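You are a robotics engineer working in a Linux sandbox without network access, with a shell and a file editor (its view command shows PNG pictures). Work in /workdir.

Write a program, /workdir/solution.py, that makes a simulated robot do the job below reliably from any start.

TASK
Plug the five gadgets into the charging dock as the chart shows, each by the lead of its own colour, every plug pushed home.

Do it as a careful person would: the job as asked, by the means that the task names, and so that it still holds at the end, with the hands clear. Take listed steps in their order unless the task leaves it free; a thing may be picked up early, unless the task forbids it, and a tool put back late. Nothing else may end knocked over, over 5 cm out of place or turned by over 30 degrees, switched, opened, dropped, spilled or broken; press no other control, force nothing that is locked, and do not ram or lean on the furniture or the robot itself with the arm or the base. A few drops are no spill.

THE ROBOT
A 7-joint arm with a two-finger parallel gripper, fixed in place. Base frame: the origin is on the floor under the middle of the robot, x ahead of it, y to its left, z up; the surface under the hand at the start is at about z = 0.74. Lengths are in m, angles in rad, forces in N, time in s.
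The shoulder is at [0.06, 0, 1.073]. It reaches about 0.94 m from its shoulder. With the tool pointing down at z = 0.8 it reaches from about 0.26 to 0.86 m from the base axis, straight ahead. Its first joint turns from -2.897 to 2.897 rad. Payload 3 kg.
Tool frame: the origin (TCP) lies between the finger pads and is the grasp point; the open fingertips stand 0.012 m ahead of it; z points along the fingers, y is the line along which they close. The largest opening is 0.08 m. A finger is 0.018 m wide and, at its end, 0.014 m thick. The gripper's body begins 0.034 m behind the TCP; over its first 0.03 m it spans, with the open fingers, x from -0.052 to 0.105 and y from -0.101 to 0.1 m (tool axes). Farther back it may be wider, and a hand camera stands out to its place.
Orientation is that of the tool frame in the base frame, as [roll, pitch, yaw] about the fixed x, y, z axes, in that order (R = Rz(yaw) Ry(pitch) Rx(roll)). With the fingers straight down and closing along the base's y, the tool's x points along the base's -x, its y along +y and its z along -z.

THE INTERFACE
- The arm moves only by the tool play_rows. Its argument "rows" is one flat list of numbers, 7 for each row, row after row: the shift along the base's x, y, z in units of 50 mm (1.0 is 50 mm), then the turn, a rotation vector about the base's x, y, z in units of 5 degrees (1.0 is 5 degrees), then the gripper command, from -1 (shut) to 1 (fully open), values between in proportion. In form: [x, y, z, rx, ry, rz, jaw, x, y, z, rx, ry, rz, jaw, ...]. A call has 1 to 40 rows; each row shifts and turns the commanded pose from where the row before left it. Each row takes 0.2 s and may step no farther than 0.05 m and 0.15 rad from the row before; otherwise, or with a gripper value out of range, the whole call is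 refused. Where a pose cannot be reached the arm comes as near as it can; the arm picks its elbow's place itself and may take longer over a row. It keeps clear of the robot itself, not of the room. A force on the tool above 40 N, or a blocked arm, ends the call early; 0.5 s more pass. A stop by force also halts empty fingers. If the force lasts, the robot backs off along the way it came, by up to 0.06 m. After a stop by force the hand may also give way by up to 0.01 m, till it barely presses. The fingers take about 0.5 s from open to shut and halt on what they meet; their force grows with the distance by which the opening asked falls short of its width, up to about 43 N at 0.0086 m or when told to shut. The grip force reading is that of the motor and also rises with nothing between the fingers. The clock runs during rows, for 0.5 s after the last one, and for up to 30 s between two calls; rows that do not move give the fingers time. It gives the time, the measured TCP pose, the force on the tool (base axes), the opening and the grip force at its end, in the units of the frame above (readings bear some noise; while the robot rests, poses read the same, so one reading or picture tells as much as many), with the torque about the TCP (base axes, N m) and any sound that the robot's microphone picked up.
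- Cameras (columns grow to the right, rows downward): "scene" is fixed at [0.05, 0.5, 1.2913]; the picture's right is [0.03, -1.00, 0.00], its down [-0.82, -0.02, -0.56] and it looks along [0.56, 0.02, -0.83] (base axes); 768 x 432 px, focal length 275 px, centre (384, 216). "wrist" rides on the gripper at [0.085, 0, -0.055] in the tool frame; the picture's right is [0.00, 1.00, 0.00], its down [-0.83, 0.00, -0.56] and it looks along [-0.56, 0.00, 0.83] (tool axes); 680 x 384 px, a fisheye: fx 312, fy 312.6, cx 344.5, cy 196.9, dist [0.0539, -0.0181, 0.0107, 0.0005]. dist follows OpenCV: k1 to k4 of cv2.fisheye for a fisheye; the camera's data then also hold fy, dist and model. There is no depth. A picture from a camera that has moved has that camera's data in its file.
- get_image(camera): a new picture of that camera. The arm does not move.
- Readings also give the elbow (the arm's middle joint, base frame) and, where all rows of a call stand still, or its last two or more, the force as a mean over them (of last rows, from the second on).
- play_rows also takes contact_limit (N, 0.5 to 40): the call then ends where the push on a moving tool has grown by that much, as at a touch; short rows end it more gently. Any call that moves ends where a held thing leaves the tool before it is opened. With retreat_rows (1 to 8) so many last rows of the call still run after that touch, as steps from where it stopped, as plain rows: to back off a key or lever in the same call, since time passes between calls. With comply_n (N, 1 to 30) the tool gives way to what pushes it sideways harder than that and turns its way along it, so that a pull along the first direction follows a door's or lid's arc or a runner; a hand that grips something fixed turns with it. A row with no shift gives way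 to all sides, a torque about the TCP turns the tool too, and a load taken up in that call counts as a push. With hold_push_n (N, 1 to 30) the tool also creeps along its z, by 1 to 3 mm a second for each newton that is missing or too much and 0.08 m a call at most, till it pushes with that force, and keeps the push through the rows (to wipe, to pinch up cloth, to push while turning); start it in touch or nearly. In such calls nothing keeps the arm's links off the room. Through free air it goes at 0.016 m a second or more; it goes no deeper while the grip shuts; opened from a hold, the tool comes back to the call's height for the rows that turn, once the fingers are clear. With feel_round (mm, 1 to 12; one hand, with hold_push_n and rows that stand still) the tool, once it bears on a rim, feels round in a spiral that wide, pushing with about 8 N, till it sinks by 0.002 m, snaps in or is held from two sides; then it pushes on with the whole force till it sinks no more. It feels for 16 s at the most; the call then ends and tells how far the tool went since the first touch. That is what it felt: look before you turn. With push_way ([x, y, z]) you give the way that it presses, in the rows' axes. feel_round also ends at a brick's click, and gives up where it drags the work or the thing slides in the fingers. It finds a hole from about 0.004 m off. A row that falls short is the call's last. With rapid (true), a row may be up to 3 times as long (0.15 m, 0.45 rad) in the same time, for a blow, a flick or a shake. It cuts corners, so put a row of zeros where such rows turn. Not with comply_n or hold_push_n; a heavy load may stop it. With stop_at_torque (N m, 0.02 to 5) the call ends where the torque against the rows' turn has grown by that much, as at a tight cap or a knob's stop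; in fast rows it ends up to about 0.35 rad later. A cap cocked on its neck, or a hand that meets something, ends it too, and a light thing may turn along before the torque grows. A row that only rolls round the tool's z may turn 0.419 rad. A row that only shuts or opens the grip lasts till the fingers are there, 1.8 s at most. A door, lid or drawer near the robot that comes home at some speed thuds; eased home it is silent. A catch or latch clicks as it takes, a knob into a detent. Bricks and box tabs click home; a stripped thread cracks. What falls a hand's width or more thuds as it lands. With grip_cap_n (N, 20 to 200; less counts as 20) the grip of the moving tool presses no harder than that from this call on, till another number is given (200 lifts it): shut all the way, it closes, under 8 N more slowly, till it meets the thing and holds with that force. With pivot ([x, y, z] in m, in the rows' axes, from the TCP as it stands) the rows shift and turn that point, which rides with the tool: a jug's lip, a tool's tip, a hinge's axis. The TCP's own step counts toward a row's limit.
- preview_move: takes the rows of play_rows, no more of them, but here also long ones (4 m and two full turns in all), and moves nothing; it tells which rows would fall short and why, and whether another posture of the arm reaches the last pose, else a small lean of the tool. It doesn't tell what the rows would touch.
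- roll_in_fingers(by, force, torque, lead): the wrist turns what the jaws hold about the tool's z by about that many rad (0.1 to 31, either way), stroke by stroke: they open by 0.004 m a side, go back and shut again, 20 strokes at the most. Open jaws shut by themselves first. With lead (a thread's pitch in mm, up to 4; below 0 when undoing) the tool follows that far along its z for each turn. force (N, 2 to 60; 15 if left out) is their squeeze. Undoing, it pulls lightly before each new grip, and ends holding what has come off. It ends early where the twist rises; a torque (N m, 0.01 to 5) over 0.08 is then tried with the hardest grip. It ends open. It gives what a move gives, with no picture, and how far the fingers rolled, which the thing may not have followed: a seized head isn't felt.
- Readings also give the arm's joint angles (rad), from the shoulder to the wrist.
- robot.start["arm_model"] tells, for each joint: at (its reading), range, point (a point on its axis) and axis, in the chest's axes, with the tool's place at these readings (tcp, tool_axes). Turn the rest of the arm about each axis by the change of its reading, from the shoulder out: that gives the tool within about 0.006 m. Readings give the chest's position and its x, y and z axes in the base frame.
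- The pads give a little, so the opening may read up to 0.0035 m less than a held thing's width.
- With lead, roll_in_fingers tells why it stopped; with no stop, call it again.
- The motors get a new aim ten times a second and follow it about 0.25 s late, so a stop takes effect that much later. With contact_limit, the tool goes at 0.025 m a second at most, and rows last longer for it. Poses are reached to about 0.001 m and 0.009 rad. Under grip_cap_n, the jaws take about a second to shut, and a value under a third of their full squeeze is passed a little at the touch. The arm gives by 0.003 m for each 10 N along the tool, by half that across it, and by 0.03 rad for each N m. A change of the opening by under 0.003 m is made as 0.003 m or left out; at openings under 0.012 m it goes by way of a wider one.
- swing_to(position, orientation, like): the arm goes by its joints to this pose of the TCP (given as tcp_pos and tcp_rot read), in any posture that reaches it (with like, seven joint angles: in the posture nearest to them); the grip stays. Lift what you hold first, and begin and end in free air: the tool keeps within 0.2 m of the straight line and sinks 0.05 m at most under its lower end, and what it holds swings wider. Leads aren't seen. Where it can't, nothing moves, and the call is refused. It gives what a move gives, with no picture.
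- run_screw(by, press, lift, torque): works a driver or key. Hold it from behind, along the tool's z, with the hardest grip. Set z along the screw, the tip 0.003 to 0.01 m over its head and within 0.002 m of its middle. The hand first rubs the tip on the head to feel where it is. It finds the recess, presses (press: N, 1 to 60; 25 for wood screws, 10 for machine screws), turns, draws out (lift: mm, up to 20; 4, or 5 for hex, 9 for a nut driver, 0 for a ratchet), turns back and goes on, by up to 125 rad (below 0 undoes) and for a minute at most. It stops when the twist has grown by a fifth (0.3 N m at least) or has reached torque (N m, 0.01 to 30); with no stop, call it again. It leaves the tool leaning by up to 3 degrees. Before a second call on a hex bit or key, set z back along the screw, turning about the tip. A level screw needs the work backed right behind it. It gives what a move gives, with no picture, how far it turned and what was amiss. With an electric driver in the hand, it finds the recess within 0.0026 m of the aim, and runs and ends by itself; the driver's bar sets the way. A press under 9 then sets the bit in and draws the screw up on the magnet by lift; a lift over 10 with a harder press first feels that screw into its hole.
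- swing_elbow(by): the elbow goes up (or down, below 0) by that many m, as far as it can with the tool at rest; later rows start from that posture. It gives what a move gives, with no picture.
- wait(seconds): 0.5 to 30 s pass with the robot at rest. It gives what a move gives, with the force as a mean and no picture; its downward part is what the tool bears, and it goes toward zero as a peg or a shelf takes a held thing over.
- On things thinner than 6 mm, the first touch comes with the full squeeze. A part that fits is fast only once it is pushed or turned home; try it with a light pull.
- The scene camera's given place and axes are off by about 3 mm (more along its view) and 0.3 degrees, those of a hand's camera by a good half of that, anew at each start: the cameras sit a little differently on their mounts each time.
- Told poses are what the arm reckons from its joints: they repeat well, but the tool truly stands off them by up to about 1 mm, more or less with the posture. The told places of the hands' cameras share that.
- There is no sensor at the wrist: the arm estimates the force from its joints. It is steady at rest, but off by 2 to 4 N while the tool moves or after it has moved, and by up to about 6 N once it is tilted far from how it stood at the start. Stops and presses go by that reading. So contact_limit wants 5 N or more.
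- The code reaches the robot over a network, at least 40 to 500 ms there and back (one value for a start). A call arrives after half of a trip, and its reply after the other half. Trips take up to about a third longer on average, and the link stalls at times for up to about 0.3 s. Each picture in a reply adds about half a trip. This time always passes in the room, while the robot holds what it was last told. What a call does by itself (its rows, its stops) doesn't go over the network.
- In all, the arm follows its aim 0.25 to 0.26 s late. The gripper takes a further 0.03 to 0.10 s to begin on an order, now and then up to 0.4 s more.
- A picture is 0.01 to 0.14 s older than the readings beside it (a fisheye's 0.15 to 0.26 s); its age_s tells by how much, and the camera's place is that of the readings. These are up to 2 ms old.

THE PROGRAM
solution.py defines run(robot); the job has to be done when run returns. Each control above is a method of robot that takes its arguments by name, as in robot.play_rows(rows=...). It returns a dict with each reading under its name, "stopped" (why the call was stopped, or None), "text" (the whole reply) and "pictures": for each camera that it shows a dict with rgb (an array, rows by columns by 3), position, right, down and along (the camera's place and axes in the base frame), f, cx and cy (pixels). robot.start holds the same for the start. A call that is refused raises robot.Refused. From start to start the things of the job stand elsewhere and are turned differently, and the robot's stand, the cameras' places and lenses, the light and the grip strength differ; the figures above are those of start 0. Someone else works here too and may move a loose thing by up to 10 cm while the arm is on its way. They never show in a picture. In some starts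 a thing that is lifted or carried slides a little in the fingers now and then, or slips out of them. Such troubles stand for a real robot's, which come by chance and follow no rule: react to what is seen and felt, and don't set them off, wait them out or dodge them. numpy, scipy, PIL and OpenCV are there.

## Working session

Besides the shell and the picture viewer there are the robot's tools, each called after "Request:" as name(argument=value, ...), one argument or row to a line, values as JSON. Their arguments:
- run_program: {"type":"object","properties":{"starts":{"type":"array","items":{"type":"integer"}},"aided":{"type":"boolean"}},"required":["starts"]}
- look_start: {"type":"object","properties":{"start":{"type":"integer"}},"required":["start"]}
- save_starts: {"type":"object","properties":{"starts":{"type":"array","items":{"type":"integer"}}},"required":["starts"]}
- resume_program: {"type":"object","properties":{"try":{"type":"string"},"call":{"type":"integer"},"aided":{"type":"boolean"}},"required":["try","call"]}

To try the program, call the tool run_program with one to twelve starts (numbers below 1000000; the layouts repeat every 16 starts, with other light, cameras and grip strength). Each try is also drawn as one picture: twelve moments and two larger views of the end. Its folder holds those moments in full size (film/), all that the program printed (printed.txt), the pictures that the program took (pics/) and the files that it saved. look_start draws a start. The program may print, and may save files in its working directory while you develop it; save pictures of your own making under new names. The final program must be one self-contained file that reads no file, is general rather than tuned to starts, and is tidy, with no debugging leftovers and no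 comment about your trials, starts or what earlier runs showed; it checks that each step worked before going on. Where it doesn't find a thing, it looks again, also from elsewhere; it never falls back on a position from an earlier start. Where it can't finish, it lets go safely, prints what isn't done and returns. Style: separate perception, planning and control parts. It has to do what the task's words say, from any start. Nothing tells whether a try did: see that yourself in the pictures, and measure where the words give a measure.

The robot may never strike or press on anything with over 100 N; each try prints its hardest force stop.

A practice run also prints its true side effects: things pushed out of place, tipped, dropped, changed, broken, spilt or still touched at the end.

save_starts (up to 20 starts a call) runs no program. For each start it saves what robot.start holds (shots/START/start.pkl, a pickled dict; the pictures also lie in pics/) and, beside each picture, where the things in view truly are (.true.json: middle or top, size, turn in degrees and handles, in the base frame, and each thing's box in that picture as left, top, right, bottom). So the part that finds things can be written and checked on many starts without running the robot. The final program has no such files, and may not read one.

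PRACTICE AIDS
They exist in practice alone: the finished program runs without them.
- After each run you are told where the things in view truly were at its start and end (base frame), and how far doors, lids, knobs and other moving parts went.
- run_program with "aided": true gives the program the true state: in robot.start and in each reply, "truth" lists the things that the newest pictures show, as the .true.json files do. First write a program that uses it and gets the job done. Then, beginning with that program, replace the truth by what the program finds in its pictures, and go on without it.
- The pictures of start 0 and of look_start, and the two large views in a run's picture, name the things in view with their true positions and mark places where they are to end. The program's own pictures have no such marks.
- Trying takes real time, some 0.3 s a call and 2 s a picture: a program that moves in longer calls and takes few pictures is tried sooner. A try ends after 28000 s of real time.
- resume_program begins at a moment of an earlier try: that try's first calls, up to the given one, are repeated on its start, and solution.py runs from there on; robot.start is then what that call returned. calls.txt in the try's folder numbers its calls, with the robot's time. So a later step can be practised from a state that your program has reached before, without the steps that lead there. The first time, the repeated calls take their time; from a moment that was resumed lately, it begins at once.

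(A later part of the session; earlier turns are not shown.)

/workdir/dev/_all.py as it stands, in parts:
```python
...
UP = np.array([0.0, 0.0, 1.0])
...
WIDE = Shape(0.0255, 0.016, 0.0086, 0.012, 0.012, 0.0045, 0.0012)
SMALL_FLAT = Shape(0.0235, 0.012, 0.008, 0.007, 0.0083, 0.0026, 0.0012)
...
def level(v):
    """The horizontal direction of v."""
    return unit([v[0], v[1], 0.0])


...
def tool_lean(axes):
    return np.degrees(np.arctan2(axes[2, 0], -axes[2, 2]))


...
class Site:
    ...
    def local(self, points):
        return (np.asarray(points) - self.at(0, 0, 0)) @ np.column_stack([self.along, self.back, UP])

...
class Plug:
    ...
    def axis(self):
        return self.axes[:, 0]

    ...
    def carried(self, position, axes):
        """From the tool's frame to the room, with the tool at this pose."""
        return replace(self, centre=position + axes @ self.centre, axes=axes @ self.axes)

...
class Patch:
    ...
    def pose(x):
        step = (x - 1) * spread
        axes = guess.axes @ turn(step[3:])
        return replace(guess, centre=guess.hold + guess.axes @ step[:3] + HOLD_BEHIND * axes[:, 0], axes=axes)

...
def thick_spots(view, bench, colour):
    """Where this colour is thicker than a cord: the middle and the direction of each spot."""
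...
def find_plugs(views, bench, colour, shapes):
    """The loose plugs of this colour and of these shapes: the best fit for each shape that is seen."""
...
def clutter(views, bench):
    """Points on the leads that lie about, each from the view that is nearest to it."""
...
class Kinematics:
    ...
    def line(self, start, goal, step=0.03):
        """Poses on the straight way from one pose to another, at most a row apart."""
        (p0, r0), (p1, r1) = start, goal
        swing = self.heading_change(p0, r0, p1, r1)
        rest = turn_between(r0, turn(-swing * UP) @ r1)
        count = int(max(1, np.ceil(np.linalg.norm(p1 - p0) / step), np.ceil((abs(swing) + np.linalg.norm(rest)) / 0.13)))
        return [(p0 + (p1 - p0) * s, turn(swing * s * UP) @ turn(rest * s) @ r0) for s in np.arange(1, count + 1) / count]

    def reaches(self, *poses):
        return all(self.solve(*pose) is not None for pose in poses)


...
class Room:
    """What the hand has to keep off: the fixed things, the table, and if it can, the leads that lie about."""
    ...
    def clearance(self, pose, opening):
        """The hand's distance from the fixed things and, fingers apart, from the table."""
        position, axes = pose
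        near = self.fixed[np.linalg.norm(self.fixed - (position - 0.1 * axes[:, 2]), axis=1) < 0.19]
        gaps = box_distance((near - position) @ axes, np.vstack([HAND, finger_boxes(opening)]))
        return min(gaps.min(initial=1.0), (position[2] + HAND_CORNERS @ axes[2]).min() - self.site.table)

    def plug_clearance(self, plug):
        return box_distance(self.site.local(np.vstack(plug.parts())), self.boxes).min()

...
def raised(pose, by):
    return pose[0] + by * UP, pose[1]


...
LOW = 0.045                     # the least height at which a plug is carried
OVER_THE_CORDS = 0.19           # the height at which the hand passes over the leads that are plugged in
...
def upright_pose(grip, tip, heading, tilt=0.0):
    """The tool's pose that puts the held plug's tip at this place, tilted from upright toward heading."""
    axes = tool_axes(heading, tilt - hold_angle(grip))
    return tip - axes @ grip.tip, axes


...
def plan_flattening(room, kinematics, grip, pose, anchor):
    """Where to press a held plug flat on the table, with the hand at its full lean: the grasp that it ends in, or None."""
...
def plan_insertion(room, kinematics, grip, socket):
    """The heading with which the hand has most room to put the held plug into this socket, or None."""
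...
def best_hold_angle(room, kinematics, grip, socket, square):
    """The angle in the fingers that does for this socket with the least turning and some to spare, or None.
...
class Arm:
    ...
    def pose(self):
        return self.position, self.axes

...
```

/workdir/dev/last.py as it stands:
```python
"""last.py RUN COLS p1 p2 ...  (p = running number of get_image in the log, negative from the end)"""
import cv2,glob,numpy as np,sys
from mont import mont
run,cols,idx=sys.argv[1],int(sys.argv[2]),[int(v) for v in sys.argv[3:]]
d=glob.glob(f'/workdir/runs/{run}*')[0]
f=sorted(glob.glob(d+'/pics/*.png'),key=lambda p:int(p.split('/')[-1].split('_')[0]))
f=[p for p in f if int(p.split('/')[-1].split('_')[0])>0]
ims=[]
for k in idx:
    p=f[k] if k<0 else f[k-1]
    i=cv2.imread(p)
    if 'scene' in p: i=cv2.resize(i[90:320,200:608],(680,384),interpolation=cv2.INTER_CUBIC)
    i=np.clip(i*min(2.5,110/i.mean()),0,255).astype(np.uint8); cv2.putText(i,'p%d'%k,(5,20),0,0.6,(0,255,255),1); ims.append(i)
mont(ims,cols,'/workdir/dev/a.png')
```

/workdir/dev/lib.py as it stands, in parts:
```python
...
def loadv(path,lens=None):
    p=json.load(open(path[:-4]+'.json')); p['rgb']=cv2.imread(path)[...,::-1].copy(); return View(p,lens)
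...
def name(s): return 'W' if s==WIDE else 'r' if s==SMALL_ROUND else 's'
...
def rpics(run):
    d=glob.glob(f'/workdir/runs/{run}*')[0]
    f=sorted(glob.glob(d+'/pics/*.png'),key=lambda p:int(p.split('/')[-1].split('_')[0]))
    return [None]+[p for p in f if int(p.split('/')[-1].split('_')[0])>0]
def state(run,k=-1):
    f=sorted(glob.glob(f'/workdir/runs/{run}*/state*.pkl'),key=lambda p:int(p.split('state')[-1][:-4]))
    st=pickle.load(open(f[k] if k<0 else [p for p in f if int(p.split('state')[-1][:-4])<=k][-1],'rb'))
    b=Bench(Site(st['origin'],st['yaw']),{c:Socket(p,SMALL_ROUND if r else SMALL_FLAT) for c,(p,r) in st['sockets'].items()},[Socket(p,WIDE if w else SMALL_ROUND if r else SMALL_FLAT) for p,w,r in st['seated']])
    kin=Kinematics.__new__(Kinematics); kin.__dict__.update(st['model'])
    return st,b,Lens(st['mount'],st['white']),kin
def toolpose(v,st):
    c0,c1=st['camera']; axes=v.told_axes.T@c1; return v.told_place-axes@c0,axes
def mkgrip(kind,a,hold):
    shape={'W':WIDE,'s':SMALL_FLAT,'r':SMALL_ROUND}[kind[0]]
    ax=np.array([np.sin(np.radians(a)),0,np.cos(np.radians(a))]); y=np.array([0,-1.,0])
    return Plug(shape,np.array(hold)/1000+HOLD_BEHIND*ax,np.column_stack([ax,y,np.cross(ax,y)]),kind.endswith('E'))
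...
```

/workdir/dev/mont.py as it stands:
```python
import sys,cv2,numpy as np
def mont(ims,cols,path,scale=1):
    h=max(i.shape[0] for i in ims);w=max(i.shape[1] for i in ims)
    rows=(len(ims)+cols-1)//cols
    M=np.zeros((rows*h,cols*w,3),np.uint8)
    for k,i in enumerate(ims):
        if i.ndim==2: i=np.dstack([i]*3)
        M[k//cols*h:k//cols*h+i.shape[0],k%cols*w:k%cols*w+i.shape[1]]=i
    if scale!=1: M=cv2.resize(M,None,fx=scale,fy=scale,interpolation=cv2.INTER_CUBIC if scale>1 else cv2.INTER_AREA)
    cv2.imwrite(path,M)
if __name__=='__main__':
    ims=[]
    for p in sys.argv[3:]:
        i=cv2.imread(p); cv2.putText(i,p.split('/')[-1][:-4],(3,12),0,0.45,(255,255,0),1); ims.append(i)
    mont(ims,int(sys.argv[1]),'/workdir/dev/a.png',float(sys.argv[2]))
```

View /workdir/dev/a.png

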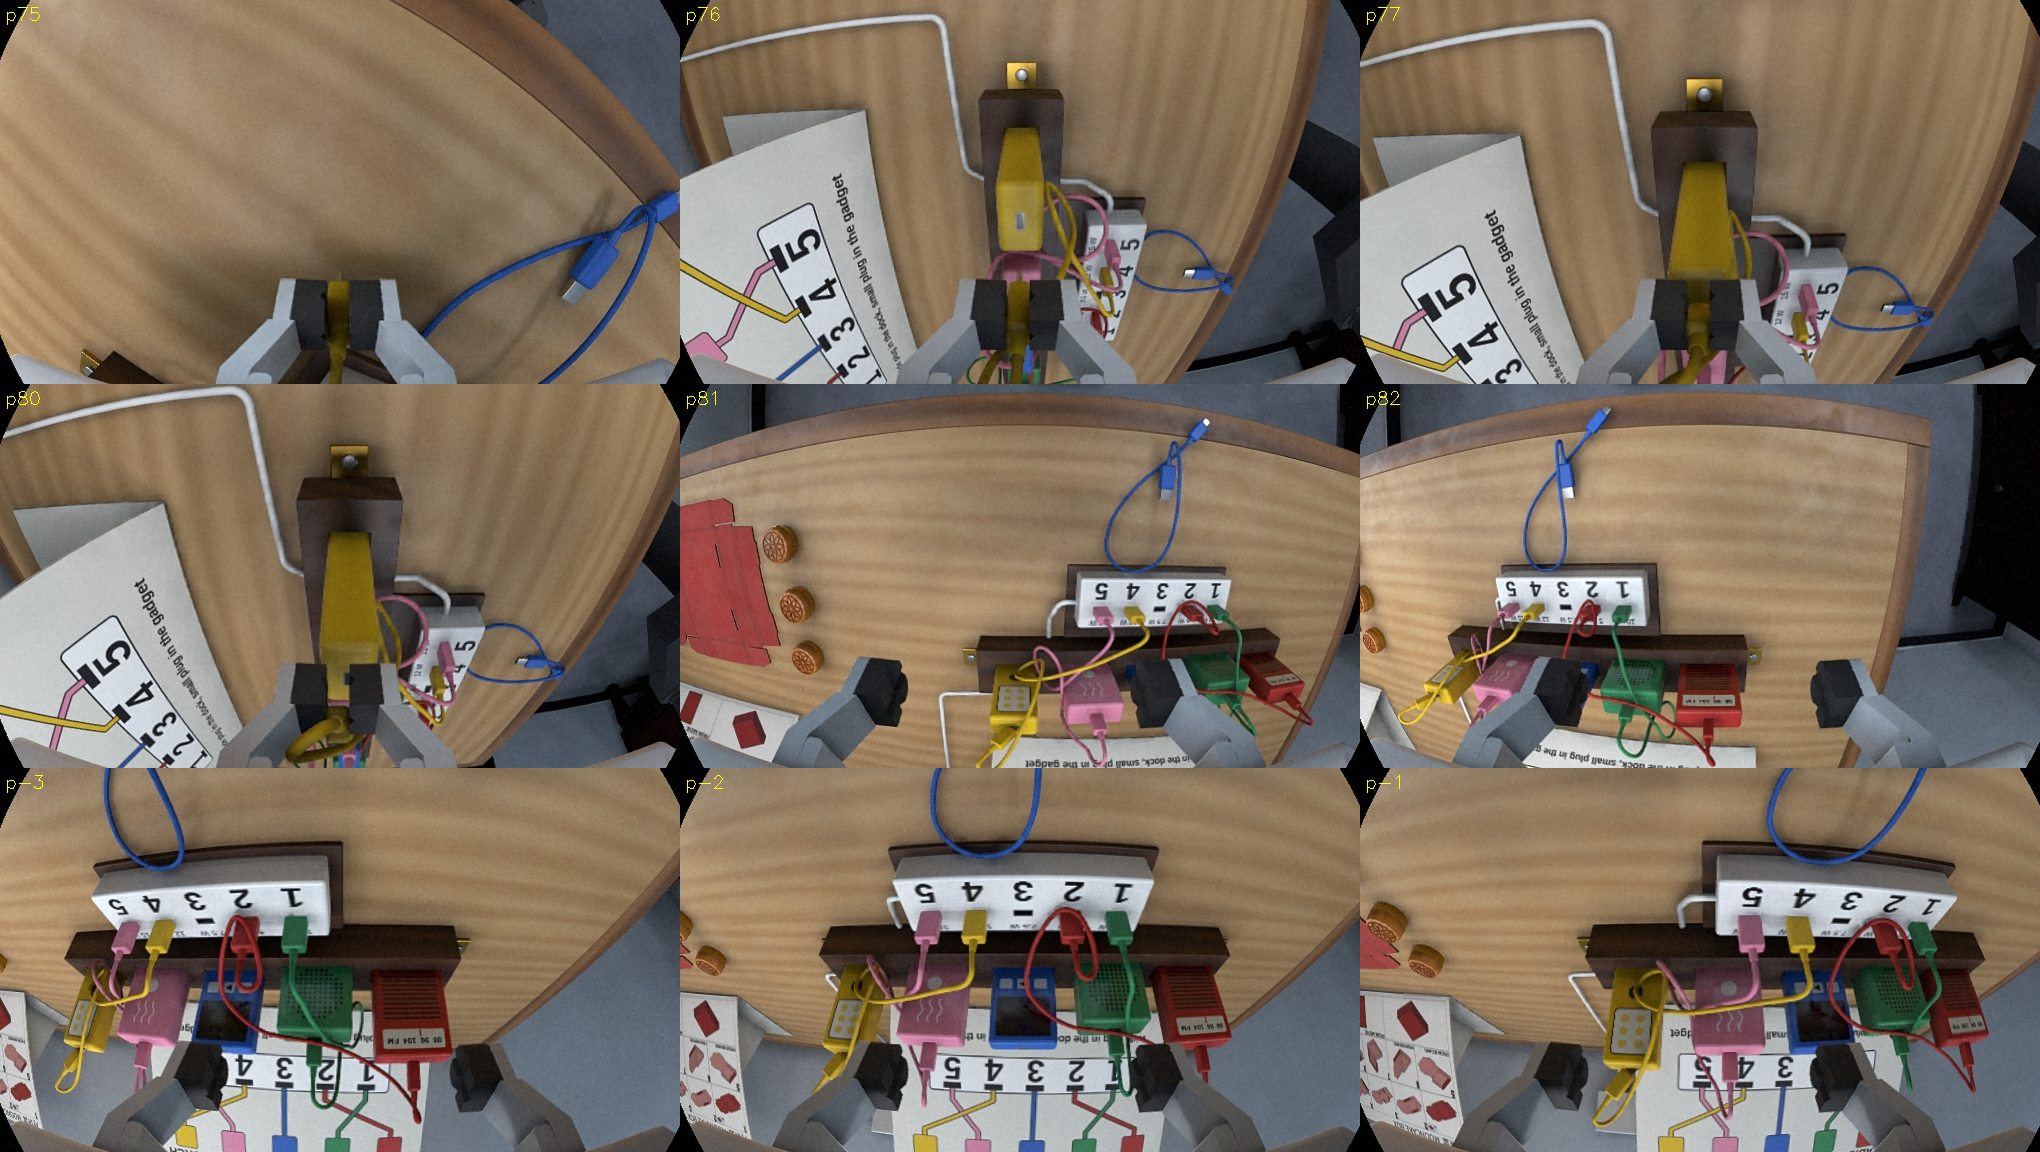

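```bash
cd /workdir/dev; ./sl 050_start49 255 268 130 | grep -E "push|home|tap"; ./sl 050_start49 720 800 160 | grep "True"; echo; ./sl 050_start50 555 584 150; ./sl 050_start50 660 684 150| grep -v stroked; ./sl 050_start55 690 700 150; ./sl 050_start49 40 56 220
```

```text
[259 p36] tap [-0. -0.] [-0. 0.5] 3.7mm 6.10
[259 p36] push 3.7mm 6.10 False [0. 0. 0.] [-1. 1.7 5.2]
[260 p36] push 5.5mm 9.00 False [0.3 0.2 -1.8] [-2.5 0.6 8.1]
[261 p36] push 7.5mm 13.80 False [-0.1 0.1 -3.8] [-2. -0.6 12.9]
[262 p36] push 10.2mm 15.90 True [0.3 0.1 -6.5] [-1.6 0.8 15. ]
[262 p36] home 10.2mm 15.90 True
[720 p97] push 6.0mm 7.70 True [0. -0.1 -3. ] [1.7 -0.2 8.4]
[721 p97] push 6.5mm 14.00 True [-0.1 0.2 -3.5] [0.4 -1.9 14.7]
[722 p97] push 6.6mm 22.10 True [0.1 0.4 -3.6] [-1.3 -3.5 22.8]
[722 p97] home 6.6mm 22.10 True
[738 p100] seat red True ['6999999999999999999999', '9999999999999999999999', '8999999999999999999999']
[738 p100] seat green True ['9999999999999999999999', '9999999999999999999999', '9999999999999999999999']
[738 p100] seat blue True ['9999999999999999999999', '9999999999999999999999', '9999999999999999999999']
[738 p100] seat pink True ['7999999999999999999999', '9999999999999999999999', '6999999999999999999999']
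[738 p100] seat yellow True ['7999999999999999999999', '9999999999999999999999', '9999999999999999999999']

[555 p82] shut s a=52.1 yaw=0.2 hold[-5.6 -0. 8.9] tip[16.3 0.1 26. ] 37.87 12.8mm 29.20
[557 p83] along 7.1mm 62 s a=52.1 yaw=0.2 hold[-5.8 0.4 8.7] tip[16.1 0.5 25.8]
[560 p83] pressed -0.6mm [-0.5 -3.7 20. ] 12.8mm
[561 p83] shut s a=50.8 yaw=-0.0 hold[-5.8 0. 8.9] tip[15.7 -0. 26.4] 46.07 12.5mm 29.30
[563 p84] along 7.3mm 59 s a=50.8 yaw=-0.0 hold[-5.9 0.5 8.8] tip[15.6 0.5 26.4]
[568 p84] pressed -0.4mm [0.1 -2. 18.2] 11.5mm
[569 p84] shut s a=50.9 yaw=0.5 hold[-5.7 -0.1 8.8] tip[15.9 0.1 26.3] 46.01 11.2mm 29.40
[571 p85] along 10.1mm 15 s a=50.9 yaw=0.5 hold[-0.3 -0.2 13.2] tip[21.3 0. 30.7]
[574 p85] shut s a=44.0 yaw=0.5 hold[-6.2 -0.1 8.9] tip[13.1 0.2 28.9] 46.01 11.2mm 28.90
[576 p86] along 10.2mm 17 s a=44.0 yaw=0.5 hold[-2.4 -0.2 12.9] tip[16.9 0.1 32.8]
[579 p86] shut s a=44.0 yaw=0.5 hold[-5.7 -0.1 9.4] tip[13.5 0.2 29.3] 46.01 11.2mm 29.20
[581 p87] along 10.3mm 15 s a=44.0 yaw=0.5 hold[-2.1 0.7 13.1] tip[17.2 0.9 33.1]
[584 p87] SETBACK the plug is not held squarely by its rear end
[661 p100] down -1.3mm 18.11 34.0mm
[662 p100] shut sE a=59.2 yaw=0.1 hold[-9.8 -0. 7.6] tip[14. 0. 21.8] 18.11 7.0mm 29.30
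[664 p101] along 6.9mm 71 sE a=59.2 yaw=0.1 hold[-4.5 0.4 10.7] tip[19.3 0.5 24.9]
[666 p101] prop [45. -21. 33.6] 9 -35 touch -1.2mm
[682 p102] expected sE a=24.0 yaw=0.1 hold[-6.6 0.4 10.1] tip[4.7 0.5 35.5]
[682 p102] pivoted sE a=32.0 yaw=0.1 hold[-5.6 0.5 7.2] tip[9.1 0.5 30.7] 7.0mm [-0.2 0. -0. -1.4]
[682 p102] SETBACK there is no free way for the plug
[694 p93] down 0.8mm 37.99 30.8mm
[695 p93] shut W a=51.7 yaw=-0.1 hold[-10.4 0. 10.9] tip[16.1 -0. 31.8] 38.10 15.2mm 30.80
[697 p94] along 4.1mm 20 W a=51.7 yaw=-0.1 hold[-12.3 0.5 9.4] tip[14.2 0.5 30.3]
[697 p94] SETBACK there is no free way for the plug
[40 p10] along 8.1mm 58 W a=44.0 yaw=-0.1 hold[-5.7 -0.4 9.2] tip[17.7 -0.5 33.5]
[42 p10] prop [75. -21. 33.6] -11 -17 touch 0.2mm
[45 p10] stroked 9.65 [-2.6 2.6 8.6]
[46 p10] stroked 7.00 [-2.9 1.6 8.7]
[48 p10] SHORT ['out of reach, approached as far as the arm can: row 7 (row 7: joint 5, 6 at its end (1 is at the shoulder); short by 0.004 m and 0.14 rad)'] [0.62, 0.724, 0.202, 1.696, -2.854, -0.572, 1.845]
[48 p10] SETBACK the plug was held up on its way
[52 p12] SHORT ['out of reach, approached as far as the arm can: row 1 (row 1: joint 5, 6 at its end (1 is at the shoulder); short by 0.006 m and 0.087 rad)'] [0.614, 0.689, 0.204, 1.716, -2.843, -0.579, 1.838]
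[54 p12] SHORT ['out of reach, approached as far as the arm can: row 3 (row 3: joint 5, 6 at its end (1 is at the shoulder); short by 0.007 m and 0.017 rad)'] [0.611, 0.663, 0.208, 1.731, -2.834, -0.583, 1.833]
[55 p12] SHORT ['out of reach, approached as far as the arm can: row 1 (row 1: joint 5, 6 at its end (1 is at the shoulder); short by 0.019 m and 0.0 rad)'] [0.618, 0.634, 0.201, 1.754, -2.829, -0.576, 1.84]
[56 p12] SHORT ['out of reach, approached as far as the arm can: row 1 (row 1: joint 5, 6 at its end (1 is at the shoulder); short by 0.007 m and 0.052 rad)'] [0.648, 0.611, 0.169, 1.766, -2.833, -0.571, 1.887]
```

```bash
cd /workdir/dev; cat lib.py; sed -n 1,40p t41.py
```

```text
import sys,glob,json,pickle,cv2,numpy as np,os
from mont import mont
np.set_printoptions(precision=4,suppress=True,linewidth=200)
_src=''.join(open(f).read() for f in sorted(glob.glob('/workdir/src/[a-y]_*.py')))
open('/workdir/dev/_all.py','w').write(_src)
from _all import *
def loadv(path,lens=None):
    p=json.load(open(path[:-4]+'.json')); p['rgb']=cv2.imread(path)[...,::-1].copy(); return View(p,lens)
def pics(run,cam='wrist'): return sorted(glob.glob(glob.glob(f'/workdir/runs/{run}*')[0]+f'/pics/*_{cam}.png'),key=lambda p:int(p.split('/')[-1].split('_')[0]))
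PAL={'red':(0,0,255),'green':(0,255,0),'blue':(255,60,0),'pink':(255,100,255),'yellow':(0,255,255)}
def colmap(v):
    o=np.repeat((v.light*60)[...,None],3,2)
    for k,c in PAL.items(): m=v.colour(k)[...,None]; o=o*(1-m)+m*np.array(c)
    return o.clip(0,255).astype(np.uint8)
def bright(v): return np.ascontiguousarray((v.rgb/v.lens.white*230).clip(0,255).astype(np.uint8)[...,::-1])
def draw(im,v,plug,col=(255,255,255),k=1):
    for part in plug.parts():
        h=cv2.convexHull((v.project(part)*k*16+(k-1)*8).astype(np.int32)); cv2.polylines(im,[h],True,col,1,cv2.LINE_AA,4)
def crop(v,plug,size=0.07,out=220,im=None,plugs=None):
    c=v.project(plug.centre); s=size/2*v.focal[0]/np.linalg.norm(plug.centre-v.place); k=out/2/s
    M=np.array([[k,0,out/2-k*c[0]],[0,k,out/2-k*c[1]]]); o=cv2.warpAffine(bright(v) if im is None else im,M,(out,out),flags=cv2.INTER_CUBIC)
    for pl in ([plug] if plugs is None else plugs):
      for part in pl.parts():
        h=cv2.convexHull(((v.project(part)*k+M[:,2])*16).astype(np.int32)); cv2.polylines(o,[h],True,(255,255,255),1,cv2.LINE_AA,4)
    return o
def name(s): return 'W' if s==WIDE else 'r' if s==SMALL_ROUND else 's'
def cal(r):
    o,y,m,w=pickle.load(open(glob.glob(f'/workdir/runs/{r}')[0]+'/cal.pkl','rb'))[:4]; return Site(o,y),Lens(m,w)
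DOCKS={0:(0.473,0.501,-45),1:(0.367,0.535,-45),2:(0.402,0.57,-45),3:(0.474,0.571,-45),7:(0.508,0.465,-45),9:(0.508,0.536,-45),10:(0.367,0.466,-45),13:(0.472,0.361,-45),15:(0.638,-0.08,-90)}
def fake(k):
    x,y,a=DOCKS[k]; site=Site(np.array([x,y,0.7736]),np.radians(a))
    b=Bench(site,{c:Socket(site.at(d,0.079,h),SMALL_ROUND if c=='red' else SMALL_FLAT) for c,d,h in zip(COLOURS,[-.156,-.078,0,.078,.156],[.1126,.0926,.1078,.1057,.1197])})
    return b,Kinematics(pickle.load(open(f'/workdir/shots/{k}/start.pkl','rb')))
def fakegrip(shape,a,edge=False):
    ax=np.array([np.sin(np.radians(a)),0,np.cos(np.radians(a))]); y=np.array([0,-1.,0])
    return Plug(shape,np.array([-0.0068,0,0.0096])+HOLD_BEHIND*ax,np.column_stack([ax,y,np.cross(ax,y)]),edge)
import re
def rpics(run):
    d=glob.glob(f'/workdir/runs/{run}*')[0]
    f=sorted(glob.glob(d+'/pics/*.png'),key=lambda p:int(p.split('/')[-1].split('_')[0]))
    return [None]+[p for p in f if int(p.split('/')[-1].split('_')[0])>0]
def state(run,k=-1):
    f=sorted(glob.glob(f'/workdir/runs/{run}*/state*.pkl'),key=lambda p:int(p.split('state')[-1][:-4]))
    st=pickle.load(open(f[k] if k<0 else [p for p in f if int(p.split('state')[-1][:-4])<=k][-1],'rb'))
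    b=Bench(Site(st['origin'],st['yaw']),{c:Socket(p,SMALL_ROUND if r else SMALL_FLAT) for c,(p,r) in st['sockets'].items()},[Socket(p,WIDE if w else SMALL_ROUND if r else SMALL_FLAT) for p,w,r in st['seated']])
    kin=Kinematics.__new__(Kinematics); kin.__dict__.update(st['model'])
    return st,b,Lens(st['mount'],st['white']),kin
def toolpose(v,st):
    c0,c1=st['camera']; axes=v.told_axes.T@c1; return v.told_place-axes@c0,axes
def mkgrip(kind,a,hold):
    shape={'W':WIDE,'s':SMALL_FLAT,'r':SMALL_ROUND}[kind[0]]
    ax=np.array([np.sin(np.radians(a)),0,np.cos(np.radians(a))]); y=np.array([0,-1.,0])
    return Plug(shape,np.array(hold)/1000+HOLD_BEHIND*ax,np.column_stack([ax,y,np.cross(ax,y)]),kind.endswith('E'))
def events(run,what):
    col=None
    for l in open(glob.glob(f'/workdir/runs/{run}*')[0]+'/log.txt'):
        if m:=re.search(r'next (\w+)',l): col=m[1]
        if m:=re.match(r'\[(\d+) t\d+ p(\d+)\] (%s) (\w+) a=([-\d.]+) yaw=\S+ hold\[(.*?)\]'%what,l):
            yield int(m[1]),int(m[2]),m[3],col,mkgrip(m[4],float(m[5]),[float(x) for x in m[6].split()])
from lib import *
import _all,time
_all.note=lambda *a:None
hd=lambda s,x: round(np.degrees(np.arctan2(x@s.along,-x@s.back)))
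for lay in (0,1,2,3,10,13,15):
  b,k=fake(lay); s=b.site; b.seated=[Socket(s.slot(i),WIDE) for i in range(1,6)]; room=Room(b)
  out=[]
  for a in (44,50,56,59,61,63):
    t=time.time()
    g=mkgrip('s',a,[-7.5,0,9]); pose=upright_pose(g,s.at(0,-0.115,0),s.heading(10),70)
    sp=plan_prop(room,k,g,pose,s.slot(3),26-a)
    out.append('%d:%s %.1fs'%(a,sp and '%s hd%d t%d'%((s.local(sp[0])*1000).round().astype(int),hd(s,sp[1]),sp[2]),time.time()-t))
  print(lay,' | '.join(out))
for a,h in ((44,[-6,0,9.3]),(44,[-4.3,0,11]),(58,[-10,0,10]),(58,[-8,0,8])):
  for kind in 'Ws':
    g=mkgrip(kind,a,h); m,ar=pinch(g); print(kind,a,h,m*1000,ar*1e6,(g.centre-m)@g.axis*1000,pivoted(g,26-a).hold*1000)
for lay in (0,1,2,3,7,9,10,13,15):
  b,k=fake(lay); s=b.site; b.seated=[Socket(s.slot(i),WIDE) for i in range(1,6)]; room=Room(b); out=[]
  for d,n,h,p in ((-0.016,-0.119,7,-16),(-0.055,-0.111,-42,-19),(0.04,-0.115,19,-11),(0,-0.165,0,-17),(0,-0.12,0,0),(0.13,-0.13,10,-10)):
    pl=lying(SMALL_FLAT,s.at(d,n,0),s.heading(h),s.table,False,np.radians(p)); gr=plan_grasp(room,k,pl,0); g=gr.plug.seen_from(*gr.pose)
    tb=26-hold_angle(g); sp=plan_prop(room,k,g,gr.pose,s.slot(3),tb)
    if not sp: out.append('a%d none'%hold_angle(g)); continue
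    goal=raised(upright_pose(g,*sp),0.012); r=plan_route(room,k,gr.pose,goal,g.across,0.045,g)
    end=raised(prop_pose(g,*sp,tb),0.014); g2=pivoted(g,tb); f=plan_feeling(room,k,g2,end,s.slot(3))
    r2=f and plan_route(room,k,end,raised(upright_pose(g2,*f,-8),0.012),g.across,0.045,g2)
    out.append('a%d n%d %s %s'%(hold_angle(g),s.local(goal[0])[1]*1000,r and int(s.local(r[0][0])[2]*1000),r2 and int(s.local(r2[0][0])[2]*1000)))
  print(lay,' | '.join(out))
```

```bash
cd /workdir/dev; cat > t50.py <<'EOF'
from lib import *
import _all,time
_all.note=lambda *a:None
def why(room,k,start,goal,opening,lowest,held):
    s=room.site
    for inward in (0.0,0.05,0.1):
        for height in s.table+np.arange(lowest,0.4,0.02):
            rise,fall=(raised((p-inward*level(p),axes),max(0.0,height-p[2])) for p,axes in (start,goal))
            across=k.line(rise,fall,0.02); slopes=k.line(start,rise,0.02)+k.line(goal,fall,0.02) if inward else []
            limit=min(0.008,*(room.clearance(pose,opening) for pose in ((start,goal) if inward else (rise,fall))))
            c=min(room.clearance(p,opening) for p in across+slopes); pc=min(room.plug_clearance(held.carried(*p)) for p in across+slopes)
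            if limit<=0 or c<limit or pc<0.006: continue
            print(inward,round(height-s.table,3),[int(k.reaches(p)) for p in [start,rise]+across+[goal]]); break
st,b,lens,k=state('050_start50',650); P=rpics('050_start50'); s=b.site
v=loadv(P[103],lens); pose=toolpose(v,st); g=mkgrip('sE',32,[-5.6,0.5,7.2]); room=Room(b); so=b.sockets['green']
print(s.local(pose[0]),tool_lean(pose[1]),best_hold_angle(room,k,g,so,True))
h=plan_insertion(room,k,g,so); print(h, h is not None and h@s.along)
if h is not None: why(room,k,pose,upright_pose(g,so.place+0.04*UP,h),g.across,OVER_THE_CORDS,g)
st,b,lens,k=state('050_start55',682); P=rpics('050_start55'); s=b.site
v=loadv(P[95],lens); pose=toolpose(v,st); g=mkgrip('W',51.7,[-12.3,0.5,9.4]); room=Room(b,clutter([loadv(P[i],lens) for i in (90,91)],b))
gr=plan_flattening(room,k,g,pose,None); print(s.local(pose[0]),s.local(gr.pose[0]),gr.plug.axis@s.along,gr.plug.axis@s.back)
why(room,k,pose,raised(gr.pose,0.012),g.across,LOW,g)
# finder
st,b,lens,k=state('050_start48',600); P=rpics('050_start48'); s=b.site
views=[loadv(P[i],lens) for i in (81,82)]
_all.WORST_MISFIT=2
for sh,p in find_plugs(views,b,'blue',[WIDE,SMALL_FLAT]).items(): print(name(sh),s.local(p.centre),p.misfit,p.axis@s.back,np.degrees(p.pitch))
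print([ (s.local(a)*1000).round() for v in views for a,_ in thick_spots(v,b,'blue')])
EOF
python3 t50.py
```

```text
[ 0.0451 -0.1237  0.0404] -31.992777620158098 24
None False
[ 0.0499 -0.1357  0.019 ] [ 0.131  -0.1471  0.0151] -0.9659258262890684 -0.25881904510252085
0.0 0.045 [1, 1, 1, 0, 0, 0, 0, 0, 0, 0, 0, 1, 1, 1, 1, 1, 1, 1, 1, 1, 1, 1, 1, 1, 1, 1, 1, 1, 1, 1, 1, 1, 1, 1, 1, 1, 1, 1, 1, 1, 1, 1, 1, 1]
0.05 0.045 [1, 1, 0, 0, 0, 0, 0, 0, 0, 0, 0, 0, 1, 0, 1, 1, 1, 1, 1, 1, 1, 1, 1, 1, 1, 1, 1, 1, 1, 1, 1, 1, 1, 1, 1, 1, 1, 1, 1, 1, 1, 1, 1, 1]
0.1 0.045 [1, 0, 0, 0, 0, 0, 0, 0, 0, 0, 0, 0, 0, 1, 1, 1, 1, 1, 1, 1, 1, 1, 1, 1, 1, 1, 1, 1, 1, 1, 1, 1, 1, 1, 1, 1, 1, 1, 1, 1, 1, 1, 1, 1]
W [-0.0024 -0.1435  0.0045] 0.5429652221000835 0.9917162778205003 1.111287491454437
s [-0.0413 -0.1938  0.004 ] 0.07455532688380172 -0.7572329414655361 0.31163399684646026
[array([ -10., -148.,    4.]), array([ -40., -193.,    4.]), array([  -1., -148.,    4.]), array([ -40., -193.,    4.])]
```

```bash
cd /workdir/dev; ./sl 050_start50 850 960 150; python3 last.py 050_start50 3 131 132 133 134 159 160
```

```text
[850 p131] next blue WE [-7.9 -143.9 7.6] hd-53 p-1 m0.28
[857 p133] over W [-4.2 -141.9 16.7] hd-65 p-35 m0.38 38.04 38.4mm
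[861 p133] down -1.4mm 11.92 25.3mm
[862 p133] SETBACK the fingers missed the plug
[882 p140] next blue W [11.8 -139.2 4.4] hd114 p0 m0.19
[889 p142] over WE [11.2 -137.9 15. ] hd110 p-22 m0.16 37.90 30.8mm
[893 p142] down -1.6mm 17.99 25.3mm
[894 p142] SETBACK the fingers missed the plug
[915 p149] next blue W [11.4 -141.4 4.4] hd110 p0 m0.19
[922 p151] over WE [10.7 -140.4 17.8] hd107 p-29 m0.15 38.45 25.3mm
[926 p151] down -1.6mm 18.28 25.3mm
[927 p151] SETBACK the fingers missed the plug
[947 p158] next blue W [10.8 -142.7 4.4] hd109 p1 m0.19
[954 p160] over W [10.9 -141.3 7.7] hd111 p-13 m0.22 37.71 25.3mm
[957 p160] down 0.3mm 37.70 25.3mm
[958 p160] shut W a=49.3 yaw=0.2 hold[-7.3 -0. 7.3] tip[18.3 0.1 29.3] 37.70 15.0mm 29.30
[960 p161] along 5.7mm 78 W a=49.3 yaw=0.2 hold[-7.5 0.1 7.1] tip[18.1 0.2 29.1]
```

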